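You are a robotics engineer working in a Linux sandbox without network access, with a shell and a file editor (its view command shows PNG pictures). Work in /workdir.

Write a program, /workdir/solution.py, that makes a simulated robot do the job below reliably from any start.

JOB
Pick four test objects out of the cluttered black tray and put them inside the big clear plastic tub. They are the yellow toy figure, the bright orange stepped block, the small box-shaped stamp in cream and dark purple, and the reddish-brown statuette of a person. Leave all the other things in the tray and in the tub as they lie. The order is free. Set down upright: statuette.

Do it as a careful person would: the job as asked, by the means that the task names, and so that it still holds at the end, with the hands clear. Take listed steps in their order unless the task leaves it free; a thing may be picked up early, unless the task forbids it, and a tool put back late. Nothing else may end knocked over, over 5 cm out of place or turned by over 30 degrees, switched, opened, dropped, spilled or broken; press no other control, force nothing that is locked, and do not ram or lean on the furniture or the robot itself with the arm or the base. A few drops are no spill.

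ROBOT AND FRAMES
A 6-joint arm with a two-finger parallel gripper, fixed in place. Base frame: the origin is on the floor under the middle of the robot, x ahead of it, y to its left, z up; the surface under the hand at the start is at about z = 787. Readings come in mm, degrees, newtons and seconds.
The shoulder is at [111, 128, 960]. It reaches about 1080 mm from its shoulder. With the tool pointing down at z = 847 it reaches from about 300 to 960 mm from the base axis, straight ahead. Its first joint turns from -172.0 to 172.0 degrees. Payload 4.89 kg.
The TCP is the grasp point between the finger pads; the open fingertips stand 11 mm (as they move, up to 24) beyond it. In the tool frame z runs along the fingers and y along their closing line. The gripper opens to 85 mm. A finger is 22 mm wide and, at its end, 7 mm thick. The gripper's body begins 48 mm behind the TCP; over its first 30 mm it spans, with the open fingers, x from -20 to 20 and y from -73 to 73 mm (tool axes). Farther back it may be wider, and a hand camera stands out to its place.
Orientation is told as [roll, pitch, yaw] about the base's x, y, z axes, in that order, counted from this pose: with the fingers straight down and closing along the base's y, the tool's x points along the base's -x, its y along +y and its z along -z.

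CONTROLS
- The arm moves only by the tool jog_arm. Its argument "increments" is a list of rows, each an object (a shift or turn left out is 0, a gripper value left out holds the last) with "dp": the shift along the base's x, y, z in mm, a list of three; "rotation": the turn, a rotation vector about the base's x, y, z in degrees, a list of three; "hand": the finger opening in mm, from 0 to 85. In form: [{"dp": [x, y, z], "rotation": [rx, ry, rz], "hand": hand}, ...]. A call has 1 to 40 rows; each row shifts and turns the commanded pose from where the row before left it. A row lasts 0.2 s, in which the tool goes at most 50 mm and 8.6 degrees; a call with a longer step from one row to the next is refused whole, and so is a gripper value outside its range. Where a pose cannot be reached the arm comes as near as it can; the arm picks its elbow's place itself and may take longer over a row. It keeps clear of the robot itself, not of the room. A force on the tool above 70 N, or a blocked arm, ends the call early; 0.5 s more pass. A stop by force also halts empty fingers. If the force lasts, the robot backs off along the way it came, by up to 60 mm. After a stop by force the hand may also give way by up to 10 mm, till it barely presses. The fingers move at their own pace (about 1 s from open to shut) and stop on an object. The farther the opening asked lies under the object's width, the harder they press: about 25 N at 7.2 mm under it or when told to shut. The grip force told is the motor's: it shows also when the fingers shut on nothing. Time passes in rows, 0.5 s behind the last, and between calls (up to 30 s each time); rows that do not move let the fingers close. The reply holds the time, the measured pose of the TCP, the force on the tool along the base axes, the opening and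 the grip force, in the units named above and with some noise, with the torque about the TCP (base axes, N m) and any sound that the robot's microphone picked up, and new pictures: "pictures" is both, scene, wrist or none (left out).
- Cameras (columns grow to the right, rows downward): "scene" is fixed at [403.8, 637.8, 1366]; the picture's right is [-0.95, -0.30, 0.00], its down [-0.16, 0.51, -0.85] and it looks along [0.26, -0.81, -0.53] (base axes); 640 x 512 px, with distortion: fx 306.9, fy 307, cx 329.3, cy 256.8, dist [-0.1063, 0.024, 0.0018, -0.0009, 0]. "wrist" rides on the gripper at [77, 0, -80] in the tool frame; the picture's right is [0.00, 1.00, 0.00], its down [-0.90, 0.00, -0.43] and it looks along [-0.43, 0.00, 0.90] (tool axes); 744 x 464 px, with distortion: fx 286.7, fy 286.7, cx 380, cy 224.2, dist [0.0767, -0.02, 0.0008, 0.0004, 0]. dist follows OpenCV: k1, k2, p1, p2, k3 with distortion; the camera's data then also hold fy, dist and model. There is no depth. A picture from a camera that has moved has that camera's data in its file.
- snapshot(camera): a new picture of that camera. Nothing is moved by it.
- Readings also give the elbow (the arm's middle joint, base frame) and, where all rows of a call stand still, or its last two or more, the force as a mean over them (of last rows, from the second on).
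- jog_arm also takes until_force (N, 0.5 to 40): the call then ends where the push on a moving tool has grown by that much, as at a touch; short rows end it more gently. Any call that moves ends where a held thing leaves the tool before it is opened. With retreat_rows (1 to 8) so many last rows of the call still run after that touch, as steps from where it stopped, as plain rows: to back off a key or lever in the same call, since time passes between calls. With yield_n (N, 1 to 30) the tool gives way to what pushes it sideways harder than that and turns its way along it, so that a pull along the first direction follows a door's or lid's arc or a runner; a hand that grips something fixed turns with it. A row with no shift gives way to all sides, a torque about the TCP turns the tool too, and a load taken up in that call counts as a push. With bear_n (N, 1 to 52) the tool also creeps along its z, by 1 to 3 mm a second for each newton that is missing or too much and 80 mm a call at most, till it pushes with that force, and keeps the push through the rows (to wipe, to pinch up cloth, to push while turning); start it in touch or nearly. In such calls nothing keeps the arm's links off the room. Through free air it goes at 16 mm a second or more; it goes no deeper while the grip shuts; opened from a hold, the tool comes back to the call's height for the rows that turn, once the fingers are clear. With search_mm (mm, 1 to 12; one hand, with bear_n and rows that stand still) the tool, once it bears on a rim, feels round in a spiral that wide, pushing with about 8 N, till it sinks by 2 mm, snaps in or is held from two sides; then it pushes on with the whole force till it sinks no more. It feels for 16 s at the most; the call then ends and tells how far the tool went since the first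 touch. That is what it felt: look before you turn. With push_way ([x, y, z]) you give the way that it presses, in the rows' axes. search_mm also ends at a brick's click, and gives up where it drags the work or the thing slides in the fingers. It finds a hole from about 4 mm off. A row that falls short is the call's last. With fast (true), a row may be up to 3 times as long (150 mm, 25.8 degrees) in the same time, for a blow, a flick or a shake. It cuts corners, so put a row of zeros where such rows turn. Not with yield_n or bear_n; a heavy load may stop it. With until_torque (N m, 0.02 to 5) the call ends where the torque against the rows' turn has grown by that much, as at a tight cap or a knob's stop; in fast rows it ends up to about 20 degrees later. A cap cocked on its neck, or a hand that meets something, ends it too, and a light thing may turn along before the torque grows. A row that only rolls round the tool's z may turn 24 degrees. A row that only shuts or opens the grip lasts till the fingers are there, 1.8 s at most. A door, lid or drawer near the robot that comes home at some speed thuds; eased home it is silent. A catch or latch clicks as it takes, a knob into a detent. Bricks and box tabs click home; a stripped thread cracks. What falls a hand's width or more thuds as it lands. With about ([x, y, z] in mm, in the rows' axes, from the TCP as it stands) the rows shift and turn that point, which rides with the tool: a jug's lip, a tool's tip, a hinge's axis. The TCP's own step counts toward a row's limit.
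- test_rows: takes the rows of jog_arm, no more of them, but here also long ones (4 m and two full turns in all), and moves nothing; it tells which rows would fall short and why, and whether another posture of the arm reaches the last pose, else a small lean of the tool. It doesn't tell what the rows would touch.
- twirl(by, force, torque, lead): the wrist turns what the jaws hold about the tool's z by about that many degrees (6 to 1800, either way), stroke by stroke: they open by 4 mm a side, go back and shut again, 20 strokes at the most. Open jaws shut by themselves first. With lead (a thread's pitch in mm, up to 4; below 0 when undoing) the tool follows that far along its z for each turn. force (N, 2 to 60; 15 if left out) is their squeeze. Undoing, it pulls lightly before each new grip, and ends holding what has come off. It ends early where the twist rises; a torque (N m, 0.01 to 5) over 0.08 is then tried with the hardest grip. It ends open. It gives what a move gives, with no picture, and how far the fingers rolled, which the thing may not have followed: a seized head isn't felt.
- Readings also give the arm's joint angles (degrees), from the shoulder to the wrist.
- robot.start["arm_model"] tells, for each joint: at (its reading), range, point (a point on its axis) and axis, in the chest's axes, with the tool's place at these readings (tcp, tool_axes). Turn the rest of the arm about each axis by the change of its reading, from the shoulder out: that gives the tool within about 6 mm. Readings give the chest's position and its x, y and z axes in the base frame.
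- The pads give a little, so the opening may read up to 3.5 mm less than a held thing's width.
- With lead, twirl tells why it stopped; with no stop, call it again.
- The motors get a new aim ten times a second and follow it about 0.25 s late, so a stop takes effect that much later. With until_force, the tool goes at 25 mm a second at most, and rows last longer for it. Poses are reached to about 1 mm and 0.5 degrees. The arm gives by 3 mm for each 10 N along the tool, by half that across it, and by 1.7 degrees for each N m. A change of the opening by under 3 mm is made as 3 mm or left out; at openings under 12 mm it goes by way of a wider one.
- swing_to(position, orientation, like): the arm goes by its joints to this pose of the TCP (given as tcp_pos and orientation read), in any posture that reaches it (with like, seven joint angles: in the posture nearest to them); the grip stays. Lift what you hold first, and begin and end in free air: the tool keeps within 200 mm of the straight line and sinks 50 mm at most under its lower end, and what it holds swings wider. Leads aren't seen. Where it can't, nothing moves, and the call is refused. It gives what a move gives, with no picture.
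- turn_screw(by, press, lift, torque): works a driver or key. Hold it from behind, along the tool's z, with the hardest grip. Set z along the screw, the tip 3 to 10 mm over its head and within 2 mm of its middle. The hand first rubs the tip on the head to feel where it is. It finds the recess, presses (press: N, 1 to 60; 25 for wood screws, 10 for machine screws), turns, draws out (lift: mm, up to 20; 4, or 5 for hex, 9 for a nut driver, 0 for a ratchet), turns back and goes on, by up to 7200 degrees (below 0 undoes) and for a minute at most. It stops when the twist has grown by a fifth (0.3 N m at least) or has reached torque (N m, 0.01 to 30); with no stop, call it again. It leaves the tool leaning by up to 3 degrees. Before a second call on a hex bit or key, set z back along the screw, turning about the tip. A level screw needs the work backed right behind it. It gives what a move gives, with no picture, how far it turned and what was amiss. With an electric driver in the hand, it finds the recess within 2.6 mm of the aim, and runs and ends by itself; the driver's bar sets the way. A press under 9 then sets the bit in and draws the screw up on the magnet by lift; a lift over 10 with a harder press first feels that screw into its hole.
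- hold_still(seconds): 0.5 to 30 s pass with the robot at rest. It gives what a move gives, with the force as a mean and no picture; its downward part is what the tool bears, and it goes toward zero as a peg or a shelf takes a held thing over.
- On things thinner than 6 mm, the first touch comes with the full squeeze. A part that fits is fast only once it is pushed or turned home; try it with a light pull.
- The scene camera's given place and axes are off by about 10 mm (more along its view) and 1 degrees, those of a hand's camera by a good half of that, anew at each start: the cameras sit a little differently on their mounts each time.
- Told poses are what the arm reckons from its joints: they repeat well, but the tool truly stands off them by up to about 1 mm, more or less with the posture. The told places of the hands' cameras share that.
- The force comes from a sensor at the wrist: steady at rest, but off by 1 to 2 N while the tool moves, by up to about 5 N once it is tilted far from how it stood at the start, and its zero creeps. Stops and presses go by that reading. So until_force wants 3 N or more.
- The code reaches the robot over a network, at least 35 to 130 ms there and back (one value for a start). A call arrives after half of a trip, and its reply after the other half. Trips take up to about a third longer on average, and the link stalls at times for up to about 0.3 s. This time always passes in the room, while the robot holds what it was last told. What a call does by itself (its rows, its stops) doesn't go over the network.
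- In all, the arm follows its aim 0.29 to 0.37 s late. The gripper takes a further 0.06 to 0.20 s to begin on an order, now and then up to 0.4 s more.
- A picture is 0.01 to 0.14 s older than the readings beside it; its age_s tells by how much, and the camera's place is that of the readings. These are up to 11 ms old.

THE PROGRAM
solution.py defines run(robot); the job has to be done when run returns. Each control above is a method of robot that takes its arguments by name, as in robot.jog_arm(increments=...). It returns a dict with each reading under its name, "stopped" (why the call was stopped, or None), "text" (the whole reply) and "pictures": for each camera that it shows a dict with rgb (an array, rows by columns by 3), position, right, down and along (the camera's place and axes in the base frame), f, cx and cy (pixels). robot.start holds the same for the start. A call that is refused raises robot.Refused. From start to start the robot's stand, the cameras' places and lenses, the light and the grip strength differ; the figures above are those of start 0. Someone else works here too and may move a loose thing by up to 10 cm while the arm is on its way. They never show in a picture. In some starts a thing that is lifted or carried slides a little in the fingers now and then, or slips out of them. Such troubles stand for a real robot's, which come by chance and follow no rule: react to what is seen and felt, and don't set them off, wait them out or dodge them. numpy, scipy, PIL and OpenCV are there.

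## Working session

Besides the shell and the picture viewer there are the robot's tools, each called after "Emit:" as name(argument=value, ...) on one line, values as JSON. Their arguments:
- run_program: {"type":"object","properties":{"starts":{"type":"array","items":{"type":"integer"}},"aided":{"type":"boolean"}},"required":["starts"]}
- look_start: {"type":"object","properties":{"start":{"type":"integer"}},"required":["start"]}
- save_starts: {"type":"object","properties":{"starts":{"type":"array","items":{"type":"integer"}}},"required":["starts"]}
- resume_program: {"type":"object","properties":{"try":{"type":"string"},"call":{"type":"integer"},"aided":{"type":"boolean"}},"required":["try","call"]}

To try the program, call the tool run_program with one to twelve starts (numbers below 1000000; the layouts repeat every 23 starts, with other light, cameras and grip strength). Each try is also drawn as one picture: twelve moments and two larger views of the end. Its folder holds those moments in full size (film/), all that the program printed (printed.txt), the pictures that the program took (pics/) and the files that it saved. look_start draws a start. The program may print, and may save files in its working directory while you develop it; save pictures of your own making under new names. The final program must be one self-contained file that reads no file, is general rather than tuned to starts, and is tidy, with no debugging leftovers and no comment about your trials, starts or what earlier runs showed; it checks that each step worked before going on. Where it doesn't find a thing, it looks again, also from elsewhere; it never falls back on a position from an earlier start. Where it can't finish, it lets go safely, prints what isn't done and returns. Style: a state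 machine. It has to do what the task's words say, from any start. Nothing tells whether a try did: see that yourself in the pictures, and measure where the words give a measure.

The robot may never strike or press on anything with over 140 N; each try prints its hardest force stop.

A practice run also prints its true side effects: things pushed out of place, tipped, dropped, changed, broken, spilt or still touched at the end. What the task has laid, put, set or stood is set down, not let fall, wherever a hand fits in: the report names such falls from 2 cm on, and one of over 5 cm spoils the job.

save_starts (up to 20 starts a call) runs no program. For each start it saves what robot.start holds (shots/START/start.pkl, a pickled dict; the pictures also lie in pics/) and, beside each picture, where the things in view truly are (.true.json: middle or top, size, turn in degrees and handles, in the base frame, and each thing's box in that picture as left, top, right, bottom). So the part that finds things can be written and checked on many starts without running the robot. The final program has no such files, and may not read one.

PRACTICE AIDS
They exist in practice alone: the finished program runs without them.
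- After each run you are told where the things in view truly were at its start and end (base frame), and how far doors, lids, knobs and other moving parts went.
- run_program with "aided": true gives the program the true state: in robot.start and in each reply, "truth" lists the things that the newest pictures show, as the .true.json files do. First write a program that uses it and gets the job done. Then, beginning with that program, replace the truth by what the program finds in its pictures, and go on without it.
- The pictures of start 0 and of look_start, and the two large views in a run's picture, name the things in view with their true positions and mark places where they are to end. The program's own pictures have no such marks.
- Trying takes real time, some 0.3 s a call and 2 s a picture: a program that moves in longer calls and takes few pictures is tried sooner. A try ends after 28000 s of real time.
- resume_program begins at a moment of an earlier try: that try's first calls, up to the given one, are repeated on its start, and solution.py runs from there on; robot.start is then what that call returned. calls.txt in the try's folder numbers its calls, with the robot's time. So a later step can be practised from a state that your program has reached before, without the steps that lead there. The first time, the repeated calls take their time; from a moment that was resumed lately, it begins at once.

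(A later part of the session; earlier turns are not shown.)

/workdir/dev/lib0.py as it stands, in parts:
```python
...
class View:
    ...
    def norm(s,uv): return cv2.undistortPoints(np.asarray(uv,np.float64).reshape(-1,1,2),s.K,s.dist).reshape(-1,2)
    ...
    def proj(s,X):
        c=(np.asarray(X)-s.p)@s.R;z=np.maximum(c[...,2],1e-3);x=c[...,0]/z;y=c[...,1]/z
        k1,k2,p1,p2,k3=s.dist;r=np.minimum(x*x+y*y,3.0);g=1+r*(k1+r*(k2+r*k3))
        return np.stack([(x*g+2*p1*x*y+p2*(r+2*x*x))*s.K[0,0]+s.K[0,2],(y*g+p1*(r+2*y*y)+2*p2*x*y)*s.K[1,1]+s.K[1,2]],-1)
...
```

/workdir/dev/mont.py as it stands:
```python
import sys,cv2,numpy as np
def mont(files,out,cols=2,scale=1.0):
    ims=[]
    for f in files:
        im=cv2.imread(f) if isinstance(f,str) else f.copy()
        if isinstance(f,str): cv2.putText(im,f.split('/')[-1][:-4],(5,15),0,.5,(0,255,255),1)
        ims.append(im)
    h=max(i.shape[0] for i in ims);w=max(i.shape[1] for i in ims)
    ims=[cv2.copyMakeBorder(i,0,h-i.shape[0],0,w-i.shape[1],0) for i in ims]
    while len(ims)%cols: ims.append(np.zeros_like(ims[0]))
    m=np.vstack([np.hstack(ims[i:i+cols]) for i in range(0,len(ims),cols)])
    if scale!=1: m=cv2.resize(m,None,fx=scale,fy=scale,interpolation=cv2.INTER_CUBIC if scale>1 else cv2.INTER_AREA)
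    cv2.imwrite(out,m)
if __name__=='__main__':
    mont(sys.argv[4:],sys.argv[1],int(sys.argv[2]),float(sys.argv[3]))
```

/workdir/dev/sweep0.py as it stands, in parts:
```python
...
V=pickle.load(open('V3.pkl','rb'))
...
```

View /workdir/dev/t.png

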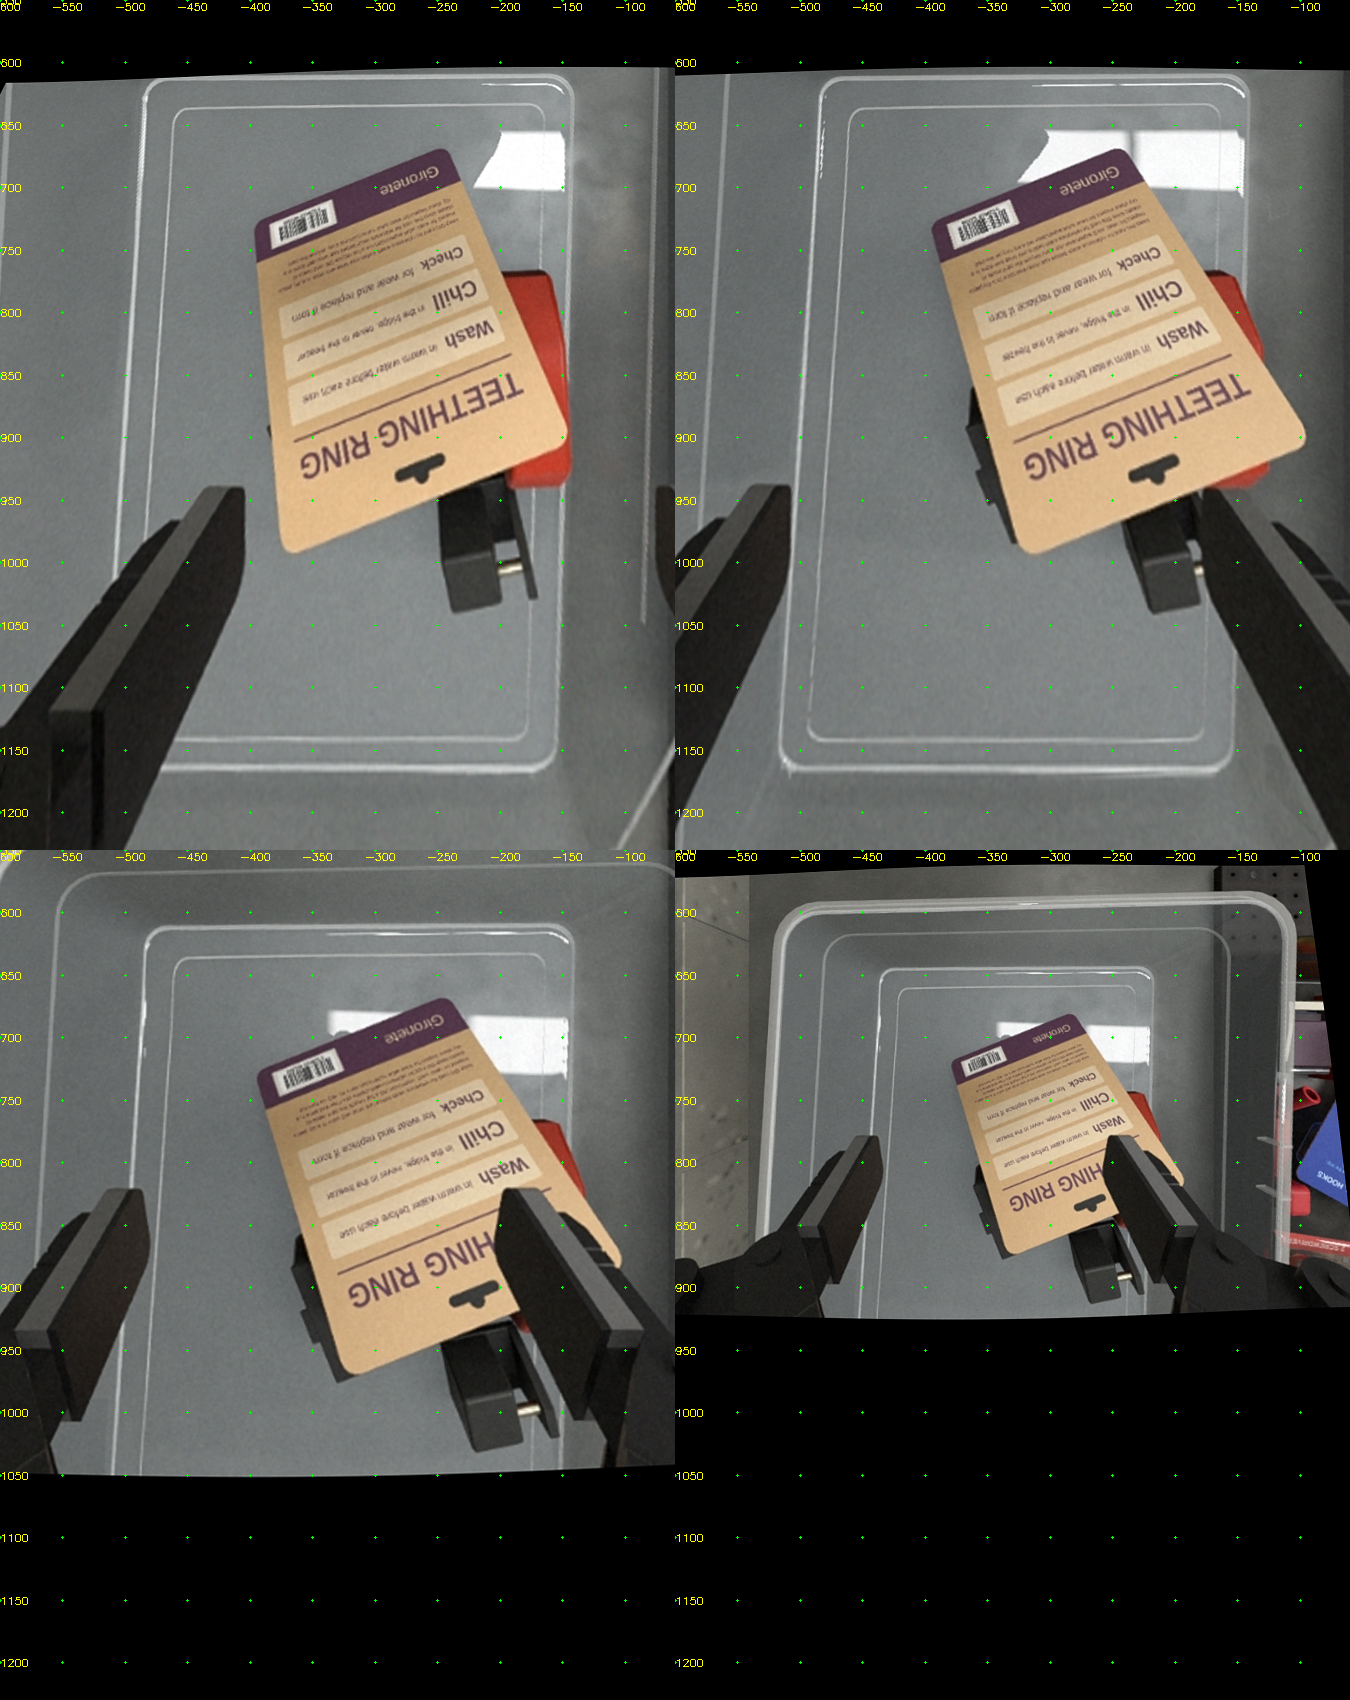

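View /workdir/dev/t2.png

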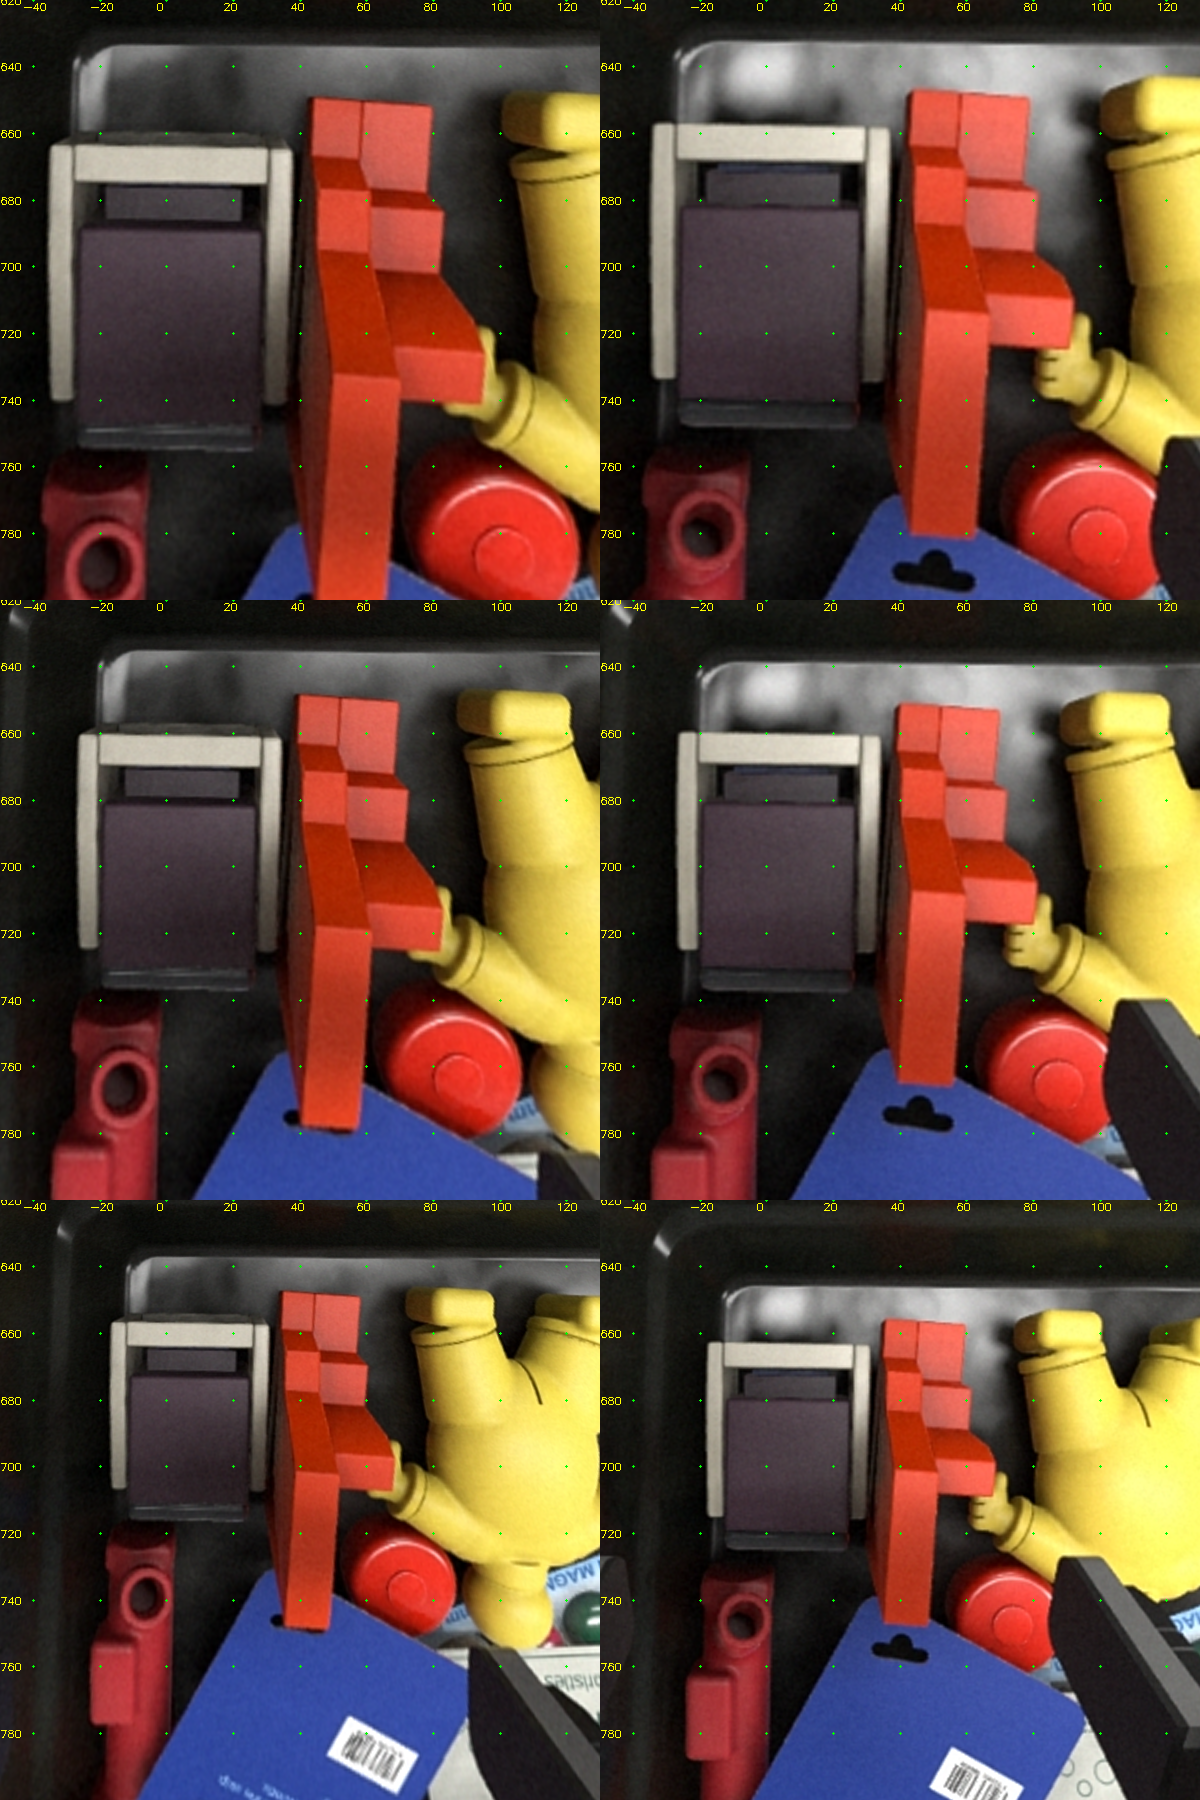

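```bash
cd /workdir/dev; cat > t.py <<'E'
from sweep0 import *
def crop(v,X,half,res=500):
    # virtual camera looking at X, z up
    d=np.array(X)-v.p;d/=np.linalg.norm(d);r=np.cross(d,[0,0,1.]);r/=np.linalg.norm(r);dn=np.cross(d,r)
    a=np.linspace(-half,half,res);P=np.array(X)+a[None,:,None]*r+a[:,None,None]*dn
    uv=v.proj(P).astype(np.float32);return cv2.remap(v.rgb,uv[...,0],uv[...,1],cv2.INTER_CUBIC)[...,::-1]
if __name__=='__main__':
    mont([crop(V[k],[883,294,846],65,400) for k in (2,3,4,5,6,7,8)]+[crop(V[k],[697,55,840],70,400) for k in (3,4,9,10,14)],'t.png',4)
    a=cv2.imread('../shots/1/pics/000_scene.png')[0:280,400:640];b=cv2.imread('../runs/003_start2/pics/011_scene.png')
    mont([cv2.resize(a,None,fx=3,fy=3,interpolation=cv2.INTER_CUBIC),cv2.resize(b[130:410,230:500],None,fx=3,fy=3,interpolation=cv2.INTER_CUBIC)],'t2.png',2)
E
python3 t.py
```

```text
(no output)
```

View /workdir/dev/t.png

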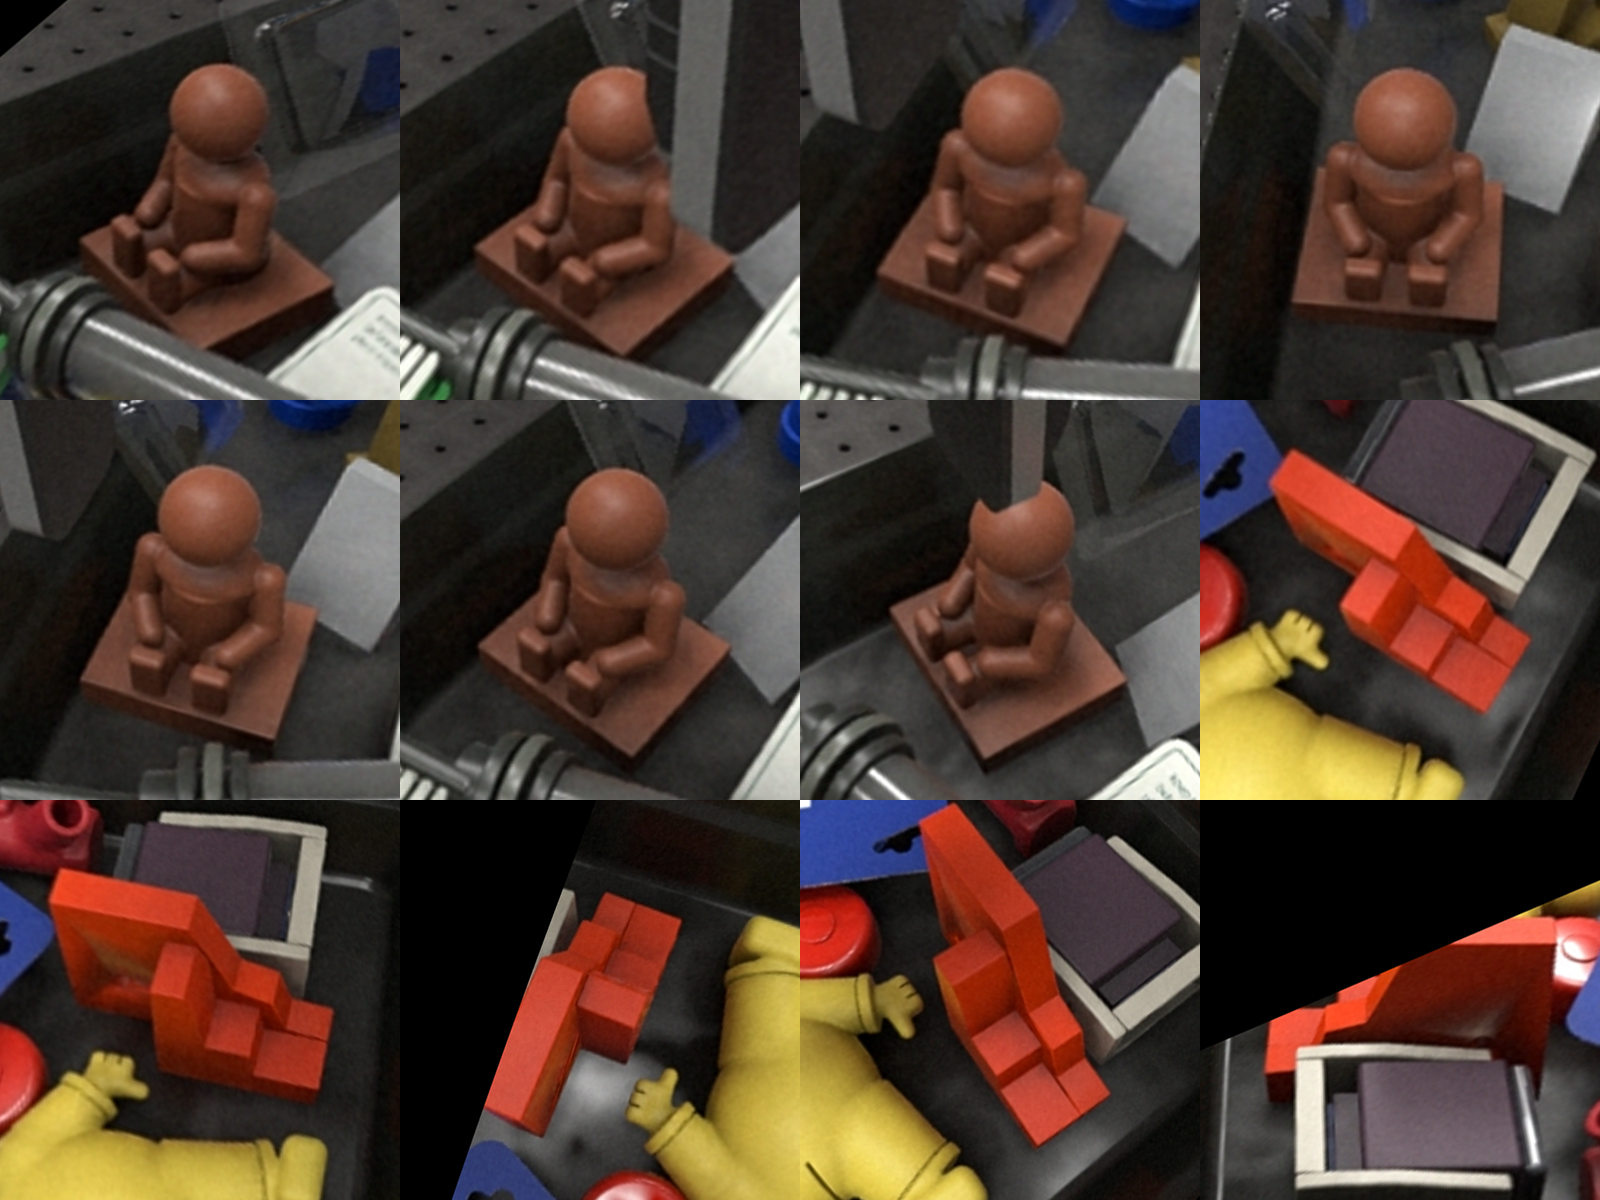

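```bash
cd /workdir; cat > dev/aid_base.py <<'E'
import numpy as np, pickle
from scipy.spatial.transform import Rotation as Rot
R0=np.diag([-1.,1,-1])
def rot_of(o): return Rot.from_euler('xyz',o,degrees=True).as_matrix()@R0
def Rz(a): return Rot.from_euler('z',a,degrees=True).as_matrix()
def Ry(a): return Rot.from_euler('y',a,degrees=True).as_matrix()
def tip(g): return 24.3-57*(1-np.sqrt(1-((g/2-5.3)/57)**2))
class Arm:
    def __init__(s,robot):
        s.r=robot;s.last=robot.start;s.p=np.array(s.last['tcp_pos']);s.R=rot_of(s.last['orientation']);s.log=[];s.T={};s.note(s.last)
    def note(s,r):
        s.last=r;s.log.append(r)
        for t in r.get('truth',[]):
            o=s.T.get(t['name'])
            if o and 'size' in t and t['name']!=getattr(s,'held',None) and np.linalg.norm(np.subtract(o['centre'],t['centre']))>3: print('  MOVED',r['clock'],t['name'],o['centre'],o['yaw'],o['tilt'],'->',t['centre'],t['yaw'],t['tilt'],'tcp',r['tcp_pos'])
            s.T[t['name']]=t
    def go(s,p,R=None,hand=None,pic='none',step=40,**k):
        p=np.array(p,float);R=s.R if R is None else R
        rv=Rot.from_matrix(R@s.R.T).as_rotvec(degrees=True);d=p-s.p
        n=int(max(1,np.ceil(np.linalg.norm(d)/step),np.ceil(np.linalg.norm(rv)/8)))
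        row=dict(dp=list(d/n),rotation=list(rv/n))
        if hand is not None: row['hand']=hand
        rows=[row]*n+([dict(dp=[0,0,0])]*2 if pic!='none' else [])
        r=s.r.jog_arm(increments=rows,pictures=pic,**k);s.note(r)
        s.p,s.R=p,R
        if r['stopped'] or np.linalg.norm(r['tcp_pos']-p)>4:
            print('  stop',r['stopped'],p.round(),r['tcp_pos'],r['contact_force'])
            s.p=np.array(r['tcp_pos']);s.R=rot_of(r['orientation'])
        return r
    def hand(s,h):
        r=s.r.jog_arm(increments=[dict(hand=h),{},{}][:1]+[dict(dp=[0,0,0])]*2);s.note(r);return r
    def show(s,tag,name):
        r=s.last;t=s.T[name]
        print(tag,r['clock'],r['tcp_pos'],'F',r.get('mean force',r['contact_force']),'gap',r['finger_gap'],r['grip_force'],'| obj rel',(np.array(t['centre'])-r['tcp_pos']).round(),t['centre'],t['yaw'],t['tilt'],r.get('sound',''))
E
cat > dev/aid1.py <<'E'
def run(robot):
    a=Arm(robot)
    a.go([720,-100,1100],R0,85,'both')
    a.go([760,-300,1050],R0,85,'wrist')
    tub=np.array(a.T['storage tub']['centre'])-[880,-326,854]
    a.go([740,100,1050],R0,85,'wrist')
    jobs=[('printed statuette',(0,8,0),-90,48,838,-15,(850,-435),-25),
          ('printed step block',(0,6,0),-94,33,844,0,(775,-435),-90),
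          ('toy figure',(0,-3,0),-93,58,810,0,(672,-405),-90),
          ('self-inking stamp',(0,0,0),89,60,810,0,(680,-195),-90)]
    for name,off,y0,w,ztip,pitch,dst,dyaw in jobs:
        for attempt in range(3):
            for k in range(3):
                t=a.T[name];c=np.array(t['centre']);dy=(t['yaw']-y0+180)%360-180
                base={'printed statuette':0,'printed step block':-4,'toy figure':-3,'self-inking stamp':-1}[name]
                R=Rz(dy+base)@Ry(pitch)@R0
                g=c+Rz(dy+base)@[off[1],0,0];g[2]=ztip;g=g-R[:,2]*tip(w)
                if k==0:a.go([g[0]-20,g[1],980],R,w+18)
                elif k==1:a.go(g-R[:,2]*70,R,pic='wrist')
            if t['tilt'] not in (0,92,91,90): print('tilted',t);break
            a.go(g,R,step=15,until_force=10);a.show('at',name)
            a.held=name
            a.hand(0);a.show('grip',name)
            a.go(g+[0,0,30],step=10);a.show('lift',name)
            a.go([g[0]-20,g[1],990],step=25,pic='wrist');a.show('lift',name)
            if a.last['finger_gap']<5:
                a.held=None;a.hand(85);continue
            d=np.array([dst[0],dst[1],0])+tub;R2=Rz(dyaw)@Ry(pitch)@R0
            mid=np.array([760,-150,990.])
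            a.go(mid,R,step=25);a.show('carry',name)
            a.go([d[0]-10,d[1]+20,990],R2,step=25,pic='wrist');a.show('carry',name)
            if a.last['finger_gap']<5:
                a.held=None;a.hand(85);break
            a.go([d[0],d[1],g[2]+5],step=20);a.show('low',name)
            a.go([d[0],d[1],g[2]-25],step=4,until_force=4);a.show('touch',name)
            a.hand(min(85,a.last['finger_gap']+16));a.show('open',name)
            a.held=None
            a.go([a.p[0]-10,a.p[1]+10,990],step=25,pic='wrist');a.show('up',name)
            a.go(mid,R0)
            break
    a.go([760,-300,1050],R0,85,'wrist')
    pickle.dump(a.log,open('log.pkl','wb'))
E
cat dev/aid_base.py dev/aid1.py > solution.py
```

```text
(no output)
```

Emit:
run_program(starts=[2], aided=true)

```text
start 2: the program ran to its end; ended at 128 s after 56 calls; force stops 0; side effects: none; picture: runs/004_start2/film.png
truly, at the start (base frame, mm): toy figure middle [718.0, 136.0, 824.0], turned -93.0 degrees; printed step block middle [697.0, 55.0, 840.0], turned -94.0 degrees; self-inking stamp middle [691.0, 4.0, 821.0], turned 89.0 degrees; printed statuette middle [883.0, 294.0, 846.0], turned -90.0 degrees
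truly, at the end (base frame, mm): toy figure middle [667.0, -410.0, 811.0], turned -171.0 degrees; printed step block middle [775.0, -428.0, 828.0], turned 180.0 degrees; self-inking stamp middle [679.0, -196.0, 808.0], turned 0.0 degrees; printed statuette middle [847.0, -435.0, 834.0], turned -115.0 degrees; teether pack middle [791.0, -296.0, 817.0], turned -70.0 degrees; storage tub middle [879.0, -326.0, 854.0], turned -90.0 degrees; project box lid middle [887.0, -297.0, 838.0], turned -71.0 degrees; stamp grip middle [679.0, -210.0, 808.0], slid to -0.0 (shut 0.0, open 11.0); project box middle [886.0, -294.0, 814.0], turned -71.0 degrees; printed ramp middle [837.0, -183.0, 815.0], turned -87.0 degrees; pin bracket middle [951.0, -217.0, 816.0], turned -78.0 degrees; pipe connector middle [817.0, -20.0, 828.0], turned -90.0 degrees; wall hook pack middle [820.0, 49.0, 821.0], turned -119.0 degrees
truly, parts that move: stamp grip slides from 0 (shut) to 11 (open) mm: -0 at the start, -0 to -0 on the way, -0 at the end
836.8] F [0.1, -0.9, 2.2] gap 58.0 22.0 | obj rel [  2.  -3. -25.] [673.0, -408.0, 812.0] -179.0 1 
open 91.5 [671.9, -405.1, 836.4] F [1.44, 0.3, 0.83] gap 73.6 0.1 | obj rel [ -1.  -3. -25.] [671.0, -408.0, 811.0] -177.0 0 
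up 93.9 [661.9, -395.2, 989.6] F [-0.37, 0.45, 1.0] gap 74.0 0.0 | obj rel [   9.  -13. -179.] [671.0, -408.0, 811.0] -177.0 0 
  stop stopped in row 5: the force on the tool changed by as much as was asked; the commanded pose now lies on the row's line, as far along as the tool got [691.   4. 829.] [691.1, 4.2, 840.3] [-0.4, 2.4, 1.7]
at 103.8 [691.1, 4.2, 840.3] F [-0.4, 2.4, 1.7] gap 78.0 0.0 | obj rel [ -0.  -0. -19.] [691.0, 4.0, 821.0] 89.0 92 
grip 106.1 [691.3, 3.3, 840.4] F [0.59, 0.87, 1.47] gap 60.0 25.1 | obj rel [ -0.   1. -19.] [691.0, 4.0, 821.0] 89.0 92 
lift 107.2 [690.8, 3.3, 858.6] F [-0.4, 0.6, -0.1] gap 60.0 24.3 | obj rel [  0.   1. -20.] [691.0, 4.0, 839.0] 89.0 92 
lift 109.4 [671.1, 3.1, 990.5] F [0.41, -0.18, 0.43] gap 60.0 25.0 | obj rel [ -0.   1. -20.] [671.0, 4.0, 971.0] 89.0 92 
carry 111.7 [759.6, -150.4, 990.3] F [-0.3, 0.1, 1.1] gap 60.0 24.3 | obj rel [  0.   0. -20.] [760.0, -150.0, 970.0] 90.0 91 
carry 115.2 [670.1, -175.5, 990.4] F [0.96, 0.44, 0.92] gap 60.0 24.4 | obj rel [ -0.   0. -19.] [670.0, -175.0, 971.0] 1.0 91 
  MOVED 117.5 toy figure [671.0, -408.0, 811.0] -177.0 0 -> [668.0, -409.0, 811.0] -170.0 0 tcp [679.4, -195.4, 836.6]
  MOVED 117.5 teether pack [781.0, -281.0, 835.0] -69.0 33 -> [791.0, -296.0, 818.0] -70.0 15 tcp [679.4, -195.4, 836.6]
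  MOVED 117.5 project box lid [872.0, -290.0, 838.0] -69.0 0 -> [887.0, -297.0, 838.0] -71.0 0 tcp [679.4, -195.4, 836.6]
  MOVED 117.5 project box [871.0, -288.0, 814.0] -69.0 0 -> [886.0, -294.0, 814.0] -71.0 0 tcp [679.4, -195.4, 836.6]
low 117.5 [679.4, -195.4, 836.6] F [-1.2, 2.3, 7.3] gap 60.0 24.5 | obj rel [ -0.   0. -20.] [679.0, -195.0, 817.0] 1.0 92 
  stop stopped in row 2: the force on the tool changed by as much as was asked; the commanded pose now lies on the row's line, as far along as the tool got [ 680. -195.  804.] [679.6, -195.6, 836.6] [0.3, 0.7, 3.1]
touch 118.6 [679.6, -195.6, 836.6] F [0.3, 0.7, 3.1] gap 60.0 25.1 | obj rel [  0.   1. -20.] [680.0, -195.0, 817.0] 1.0 92 
open 120.3 [679.4, -196.0, 837.1] F [-0.44, -1.49, 5.27] gap 76.0 0.1 | obj rel [ -0.   0. -29.] [679.0, -196.0, 808.0] 0.0 92 
up 122.8 [669.4, -185.3, 989.7] F [0.42, 0.0, 1.17] gap 76.0 0.1 | obj rel [  10.  -11. -182.] [679.0, -196.0, 808.0] 0.0 92
```

```bash
cd /workdir; cat $(ls -d runs/* | tail -1)/printed.txt
```

```text
at 15.5 [884.8, 294.2, 858.5] F [0.3, 0.3, 1.0] gap 66.4 0.0 | obj rel [ -2.  -0. -12.] [883.0, 294.0, 846.0] -90.0 0 
grip 17.2 [884.9, 294.2, 858.7] F [0.26, 0.37, 0.95] gap 53.6 25.1 | obj rel [ -2.   1. -13.] [883.0, 295.0, 846.0] -90.0 0 
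lift 18.5 [885.2, 294.1, 889.3] F [0.6, 0.0, 1.5] gap 53.6 24.9 | obj rel [ -2.   1. -12.] [883.0, 295.0, 877.0] -90.0 0 
lift 20.6 [865.3, 294.4, 990.6] F [0.43, -0.09, 1.29] gap 53.6 24.5 | obj rel [ -2.   1. -13.] [863.0, 295.0, 978.0] -90.0 0 
carry 25.1 [758.5, -150.4, 990.2] F [0.0, 0.4, 0.1] gap 53.6 25.0 | obj rel [ -2.   0. -12.] [757.0, -150.0, 978.0] -90.0 0 
carry 28.6 [839.3, -415.6, 990.9] F [0.84, -0.08, 1.15] gap 53.6 24.4 | obj rel [ -1.   2. -13.] [838.0, -414.0, 978.0] -115.0 0 
low 30.7 [848.9, -435.8, 864.0] F [0.6, 0.5, 1.6] gap 53.6 24.5 | obj rel [ -1.   2. -13.] [848.0, -434.0, 851.0] -115.0 0 
  stop stopped in row 7: the force on the tool changed by as much as was asked; the commanded pose now lies on the row's line, as far along as the tool got [ 850. -435.  833.] [849.2, -436.0, 846.6] [0.6, -1.7, 2.2]
touch 32.6 [849.2, -436.0, 846.6] F [0.6, -1.7, 2.2] gap 53.6 24.6 | obj rel [ -1.   2. -13.] [848.0, -434.0, 834.0] -115.0 0 
open 34.3 [849.2, -436.0, 846.6] F [0.54, -1.75, 2.22] gap 69.6 0.0 | obj rel [ -1.   2. -13.] [848.0, -434.0, 834.0] -115.0 0 
up 36.6 [839.0, -425.5, 989.9] F [0.83, -0.22, 1.73] gap 69.6 0.1 | obj rel [   9.   -8. -156.] [848.0, -434.0, 834.0] -115.0 0 
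at 45.8 [703.4, 55.0, 867.0] F [0.0, 0.5, 1.3] gap 51.6 0.1 | obj rel [ -6.   0. -27.] [697.0, 55.0, 840.0] -94.0 0 
grip 47.6 [703.4, 55.0, 867.2] F [0.03, 0.81, 1.42] gap 32.8 24.7 | obj rel [ -6.   1. -27.] [697.0, 56.0, 840.0] -94.0 0 
lift 48.9 [703.3, 55.2, 896.7] F [0.4, 0.6, -0.5] gap 32.8 25.1 | obj rel [ -6.   1. -27.] [697.0, 56.0, 870.0] -94.0 0 
lift 50.8 [682.4, 55.1, 989.9] F [-0.04, -0.1, -0.41] gap 32.8 25.1 | obj rel [ -5.   1. -27.] [677.0, 56.0, 963.0] -94.0 0 
carry 53.3 [759.9, -149.5, 990.4] F [0.2, 0.9, 0.6] gap 32.8 24.5 | obj rel [ -6.   2. -26.] [754.0, -148.0, 964.0] -94.0 0 
carry 56.6 [765.9, -414.3, 989.6] F [0.42, 0.11, 1.16] gap 32.8 25.2 | obj rel [  0.   6. -27.] [766.0, -408.0, 963.0] 180.0 0 
low 58.5 [775.8, -434.3, 871.9] F [0.5, -0.2, 0.2] gap 32.8 24.6 | obj rel [  0.   6. -27.] [776.0, -428.0, 845.0] 180.0 0 
  stop stopped in row 7: the force on the tool changed by as much as was asked; the commanded pose now lies on the row's line, as far along as the tool got [ 775. -435.  842.] [776.1, -434.6, 854.9] [0.0, 1.0, 1.7]
touch 60.4 [776.1, -434.6, 854.9] F [0.0, 1.0, 1.7] gap 32.8 24.2 | obj rel [ -0.   7. -27.] [776.0, -428.0, 828.0] 180.0 0 
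open 62.1 [776.1, -434.6, 855.0] F [-0.37, 0.79, 1.44] gap 49.2 0.1 | obj rel [ -0.   7. -27.] [776.0, -428.0, 828.0] 180.0 0 
up 64.4 [765.6, -424.1, 989.8] F [-0.2, 0.34, 0.72] gap 49.2 0.1 | obj rel [  10.   -4. -162.] [776.0, -428.0, 828.0] 180.0 0 
  MOVED 74.9 toy figure [718.0, 136.0, 824.0] -93.0 0 -> [719.0, 132.0, 825.0] -92.0 3 tcp [715.5, 137.4, 847.3]
  stop stopped in row 5: the force on the tool changed by as much as was asked; the commanded pose now lies on the row's line, as far along as the tool got [715. 136. 829.] [715.5, 137.4, 847.3] [-0.2, 0.6, 3.1]
at 74.9 [715.5, 137.4, 847.3] F [-0.2, 0.6, 3.1] gap 70.4 1.8 | obj rel [  4.  -5. -22.] [719.0, 132.0, 825.0] -92.0 3 
grip 76.6 [715.5, 137.0, 847.7] F [0.09, -0.25, 4.45] gap 59.2 24.7 | obj rel [  4.   1. -24.] [720.0, 138.0, 824.0] -92.0 0 
lift 77.7 [714.5, 136.5, 857.5] F [0.2, 0.3, 0.3] gap 58.0 22.3 | obj rel [  4.   0. -24.] [718.0, 137.0, 833.0] -92.0 2 
lift 79.9 [694.7, 136.1, 988.7] F [-0.84, 0.54, 0.94] gap 58.0 22.5 | obj rel [  4.   1. -25.] [699.0, 137.0, 964.0] -92.0 2 
carry 83.0 [759.7, -149.7, 988.7] F [0.1, 0.3, 0.6] gap 58.0 21.2 | obj rel [  4.   1. -25.] [764.0, -149.0, 964.0] -92.0 2 
carry 86.3 [661.8, -385.3, 988.4] F [-0.01, 0.06, 0.5] gap 58.0 22.2 | obj rel [  1.  -4. -25.] [663.0, -389.0, 963.0] -179.0 2 
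low 88.6 [671.4, -405.1, 836.7] F [-1.3, 1.6, 10.4] gap 58.0 21.9 | obj rel [  1.  -3. -25.] [672.0, -408.0, 812.0] -179.0 2 
  stop stopped in row 2: the force on the tool changed by as much as was asked; the commanded pose now lies on the row's line, as far along as the tool got [ 672. -405.  804.] [671.5, -405.3, 836.8] [0.1, -0.9, 2.2]
touch 89.8 [671.5, -405.3, 836.8] F [0.1, -0.9, 2.2] gap 58.0 22.0 | obj rel [  2.  -3. -25.] [673.0, -408.0, 812.0] -179.0 1 
open 91.5 [671.9, -405.1, 836.4] F [1.44, 0.3, 0.83] gap 73.6 0.1 | obj rel [ -1.  -3. -25.] [671.0, -408.0, 811.0] -177.0 0 
up 93.9 [661.9, -395.2, 989.6] F [-0.37, 0.45, 1.0] gap 74.0 0.0 | obj rel [   9.  -13. -179.] [671.0, -408.0, 811.0] -177.0 0 
  stop stopped in row 5: the force on the tool changed by as much as was asked; the commanded pose now lies on the row's line, as far along as the tool got [691.   4. 829.] [691.1, 4.2, 840.3] [-0.4, 2.4, 1.7]
at 103.8 [691.1, 4.2, 840.3] F [-0.4, 2.4, 1.7] gap 78.0 0.0 | obj rel [ -0.  -0. -19.] [691.0, 4.0, 821.0] 89.0 92 
grip 106.1 [691.3, 3.3, 840.4] F [0.59, 0.87, 1.47] gap 60.0 25.1 | obj rel [ -0.   1. -19.] [691.0, 4.0, 821.0] 89.0 92 
lift 107.2 [690.8, 3.3, 858.6] F [-0.4, 0.6, -0.1] gap 60.0 24.3 | obj rel [  0.   1. -20.] [691.0, 4.0, 839.0] 89.0 92 
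lift 109.4 [671.1, 3.1, 990.5] F [0.41, -0.18, 0.43] gap 60.0 25.0 | obj rel [ -0.   1. -20.] [671.0, 4.0, 971.0] 89.0 92 
carry 111.7 [759.6, -150.4, 990.3] F [-0.3, 0.1, 1.1] gap 60.0 24.3 | obj rel [  0.   0. -20.] [760.0, -150.0, 970.0] 90.0 91 
carry 115.2 [670.1, -175.5, 990.4] F [0.96, 0.44, 0.92] gap 60.0 24.4 | obj rel [ -0.   0. -19.] [670.0, -175.0, 971.0] 1.0 91 
  MOVED 117.5 toy figure [671.0, -408.0, 811.0] -177.0 0 -> [668.0, -409.0, 811.0] -170.0 0 tcp [679.4, -195.4, 836.6]
  MOVED 117.5 teether pack [781.0, -281.0, 835.0] -69.0 33 -> [791.0, -296.0, 818.0] -70.0 15 tcp [679.4, -195.4, 836.6]
  MOVED 117.5 project box lid [872.0, -290.0, 838.0] -69.0 0 -> [887.0, -297.0, 838.0] -71.0 0 tcp [679.4, -195.4, 836.6]
  MOVED 117.5 project box [871.0, -288.0, 814.0] -69.0 0 -> [886.0, -294.0, 814.0] -71.0 0 tcp [679.4, -195.4, 836.6]
low 117.5 [679.4, -195.4, 836.6] F [-1.2, 2.3, 7.3] gap 60.0 24.5 | obj rel [ -0.   0. -20.] [679.0, -195.0, 817.0] 1.0 92 
  stop stopped in row 2: the force on the tool changed by as much as was asked; the commanded pose now lies on the row's line, as far along as the tool got [ 680. -195.  804.] [679.6, -195.6, 836.6] [0.3, 0.7, 3.1]
touch 118.6 [679.6, -195.6, 836.6] F [0.3, 0.7, 3.1] gap 60.0 25.1 | obj rel [  0.   1. -20.] [680.0, -195.0, 817.0] 1.0 92 
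open 120.3 [679.4, -196.0, 837.1] F [-0.44, -1.49, 5.27] gap 76.0 0.1 | obj rel [ -0.   0. -29.] [679.0, -196.0, 808.0] 0.0 92 
up 122.8 [669.4, -185.3, 989.7] F [0.42, 0.0, 1.17] gap 76.0 0.1 | obj rel [  10.  -11. -182.] [679.0, -196.0, 808.0] 0.0 92 
```

```bash
cd /workdir; python3 - <<'E'
s=open('dev/aid1.py').read()
s=s.replace("""    a.go([720,-100,1100],R0,85,'both')
    a.go([760,-300,1050],R0,85,'wrist')
""","""    a.go([760,-300,1050],R0,85,'wrist')
""")
s=s.replace("(850,-435),-25)","(880,-440),-25)").replace("838,-15","838,-25").replace("(775,-435),-90)","(745,-440),-90)").replace("-93,58,810,0,(672,-405),-90","-93,64,812,0,(666,-405),-90").replace("89,60,810,0,(680,-195),-90","89,60,822,0,(805,-430),-15")
s=s.replace("a.go([g[0]-20,g[1],990],step=25,pic='wrist')","a.go([g[0]-20,g[1],990],step=25)").replace("R2,step=25,pic='wrist')","R2,step=25)").replace("a.go(g-R[:,2]*70,R,pic='wrist')","a.go(g-R[:,2]*70,R,pic='wrist')").replace("990],step=25,pic='wrist');a.show('up'","990],step=25);a.show('up'")
s=s.replace("    pickle.dump(a.log,open('log.pkl','wb'))\n","")
open('dev/aid1.py','w').write(s)
E
cat dev/aid_base.py dev/aid1.py > solution.py
```

```text
(no output)
```

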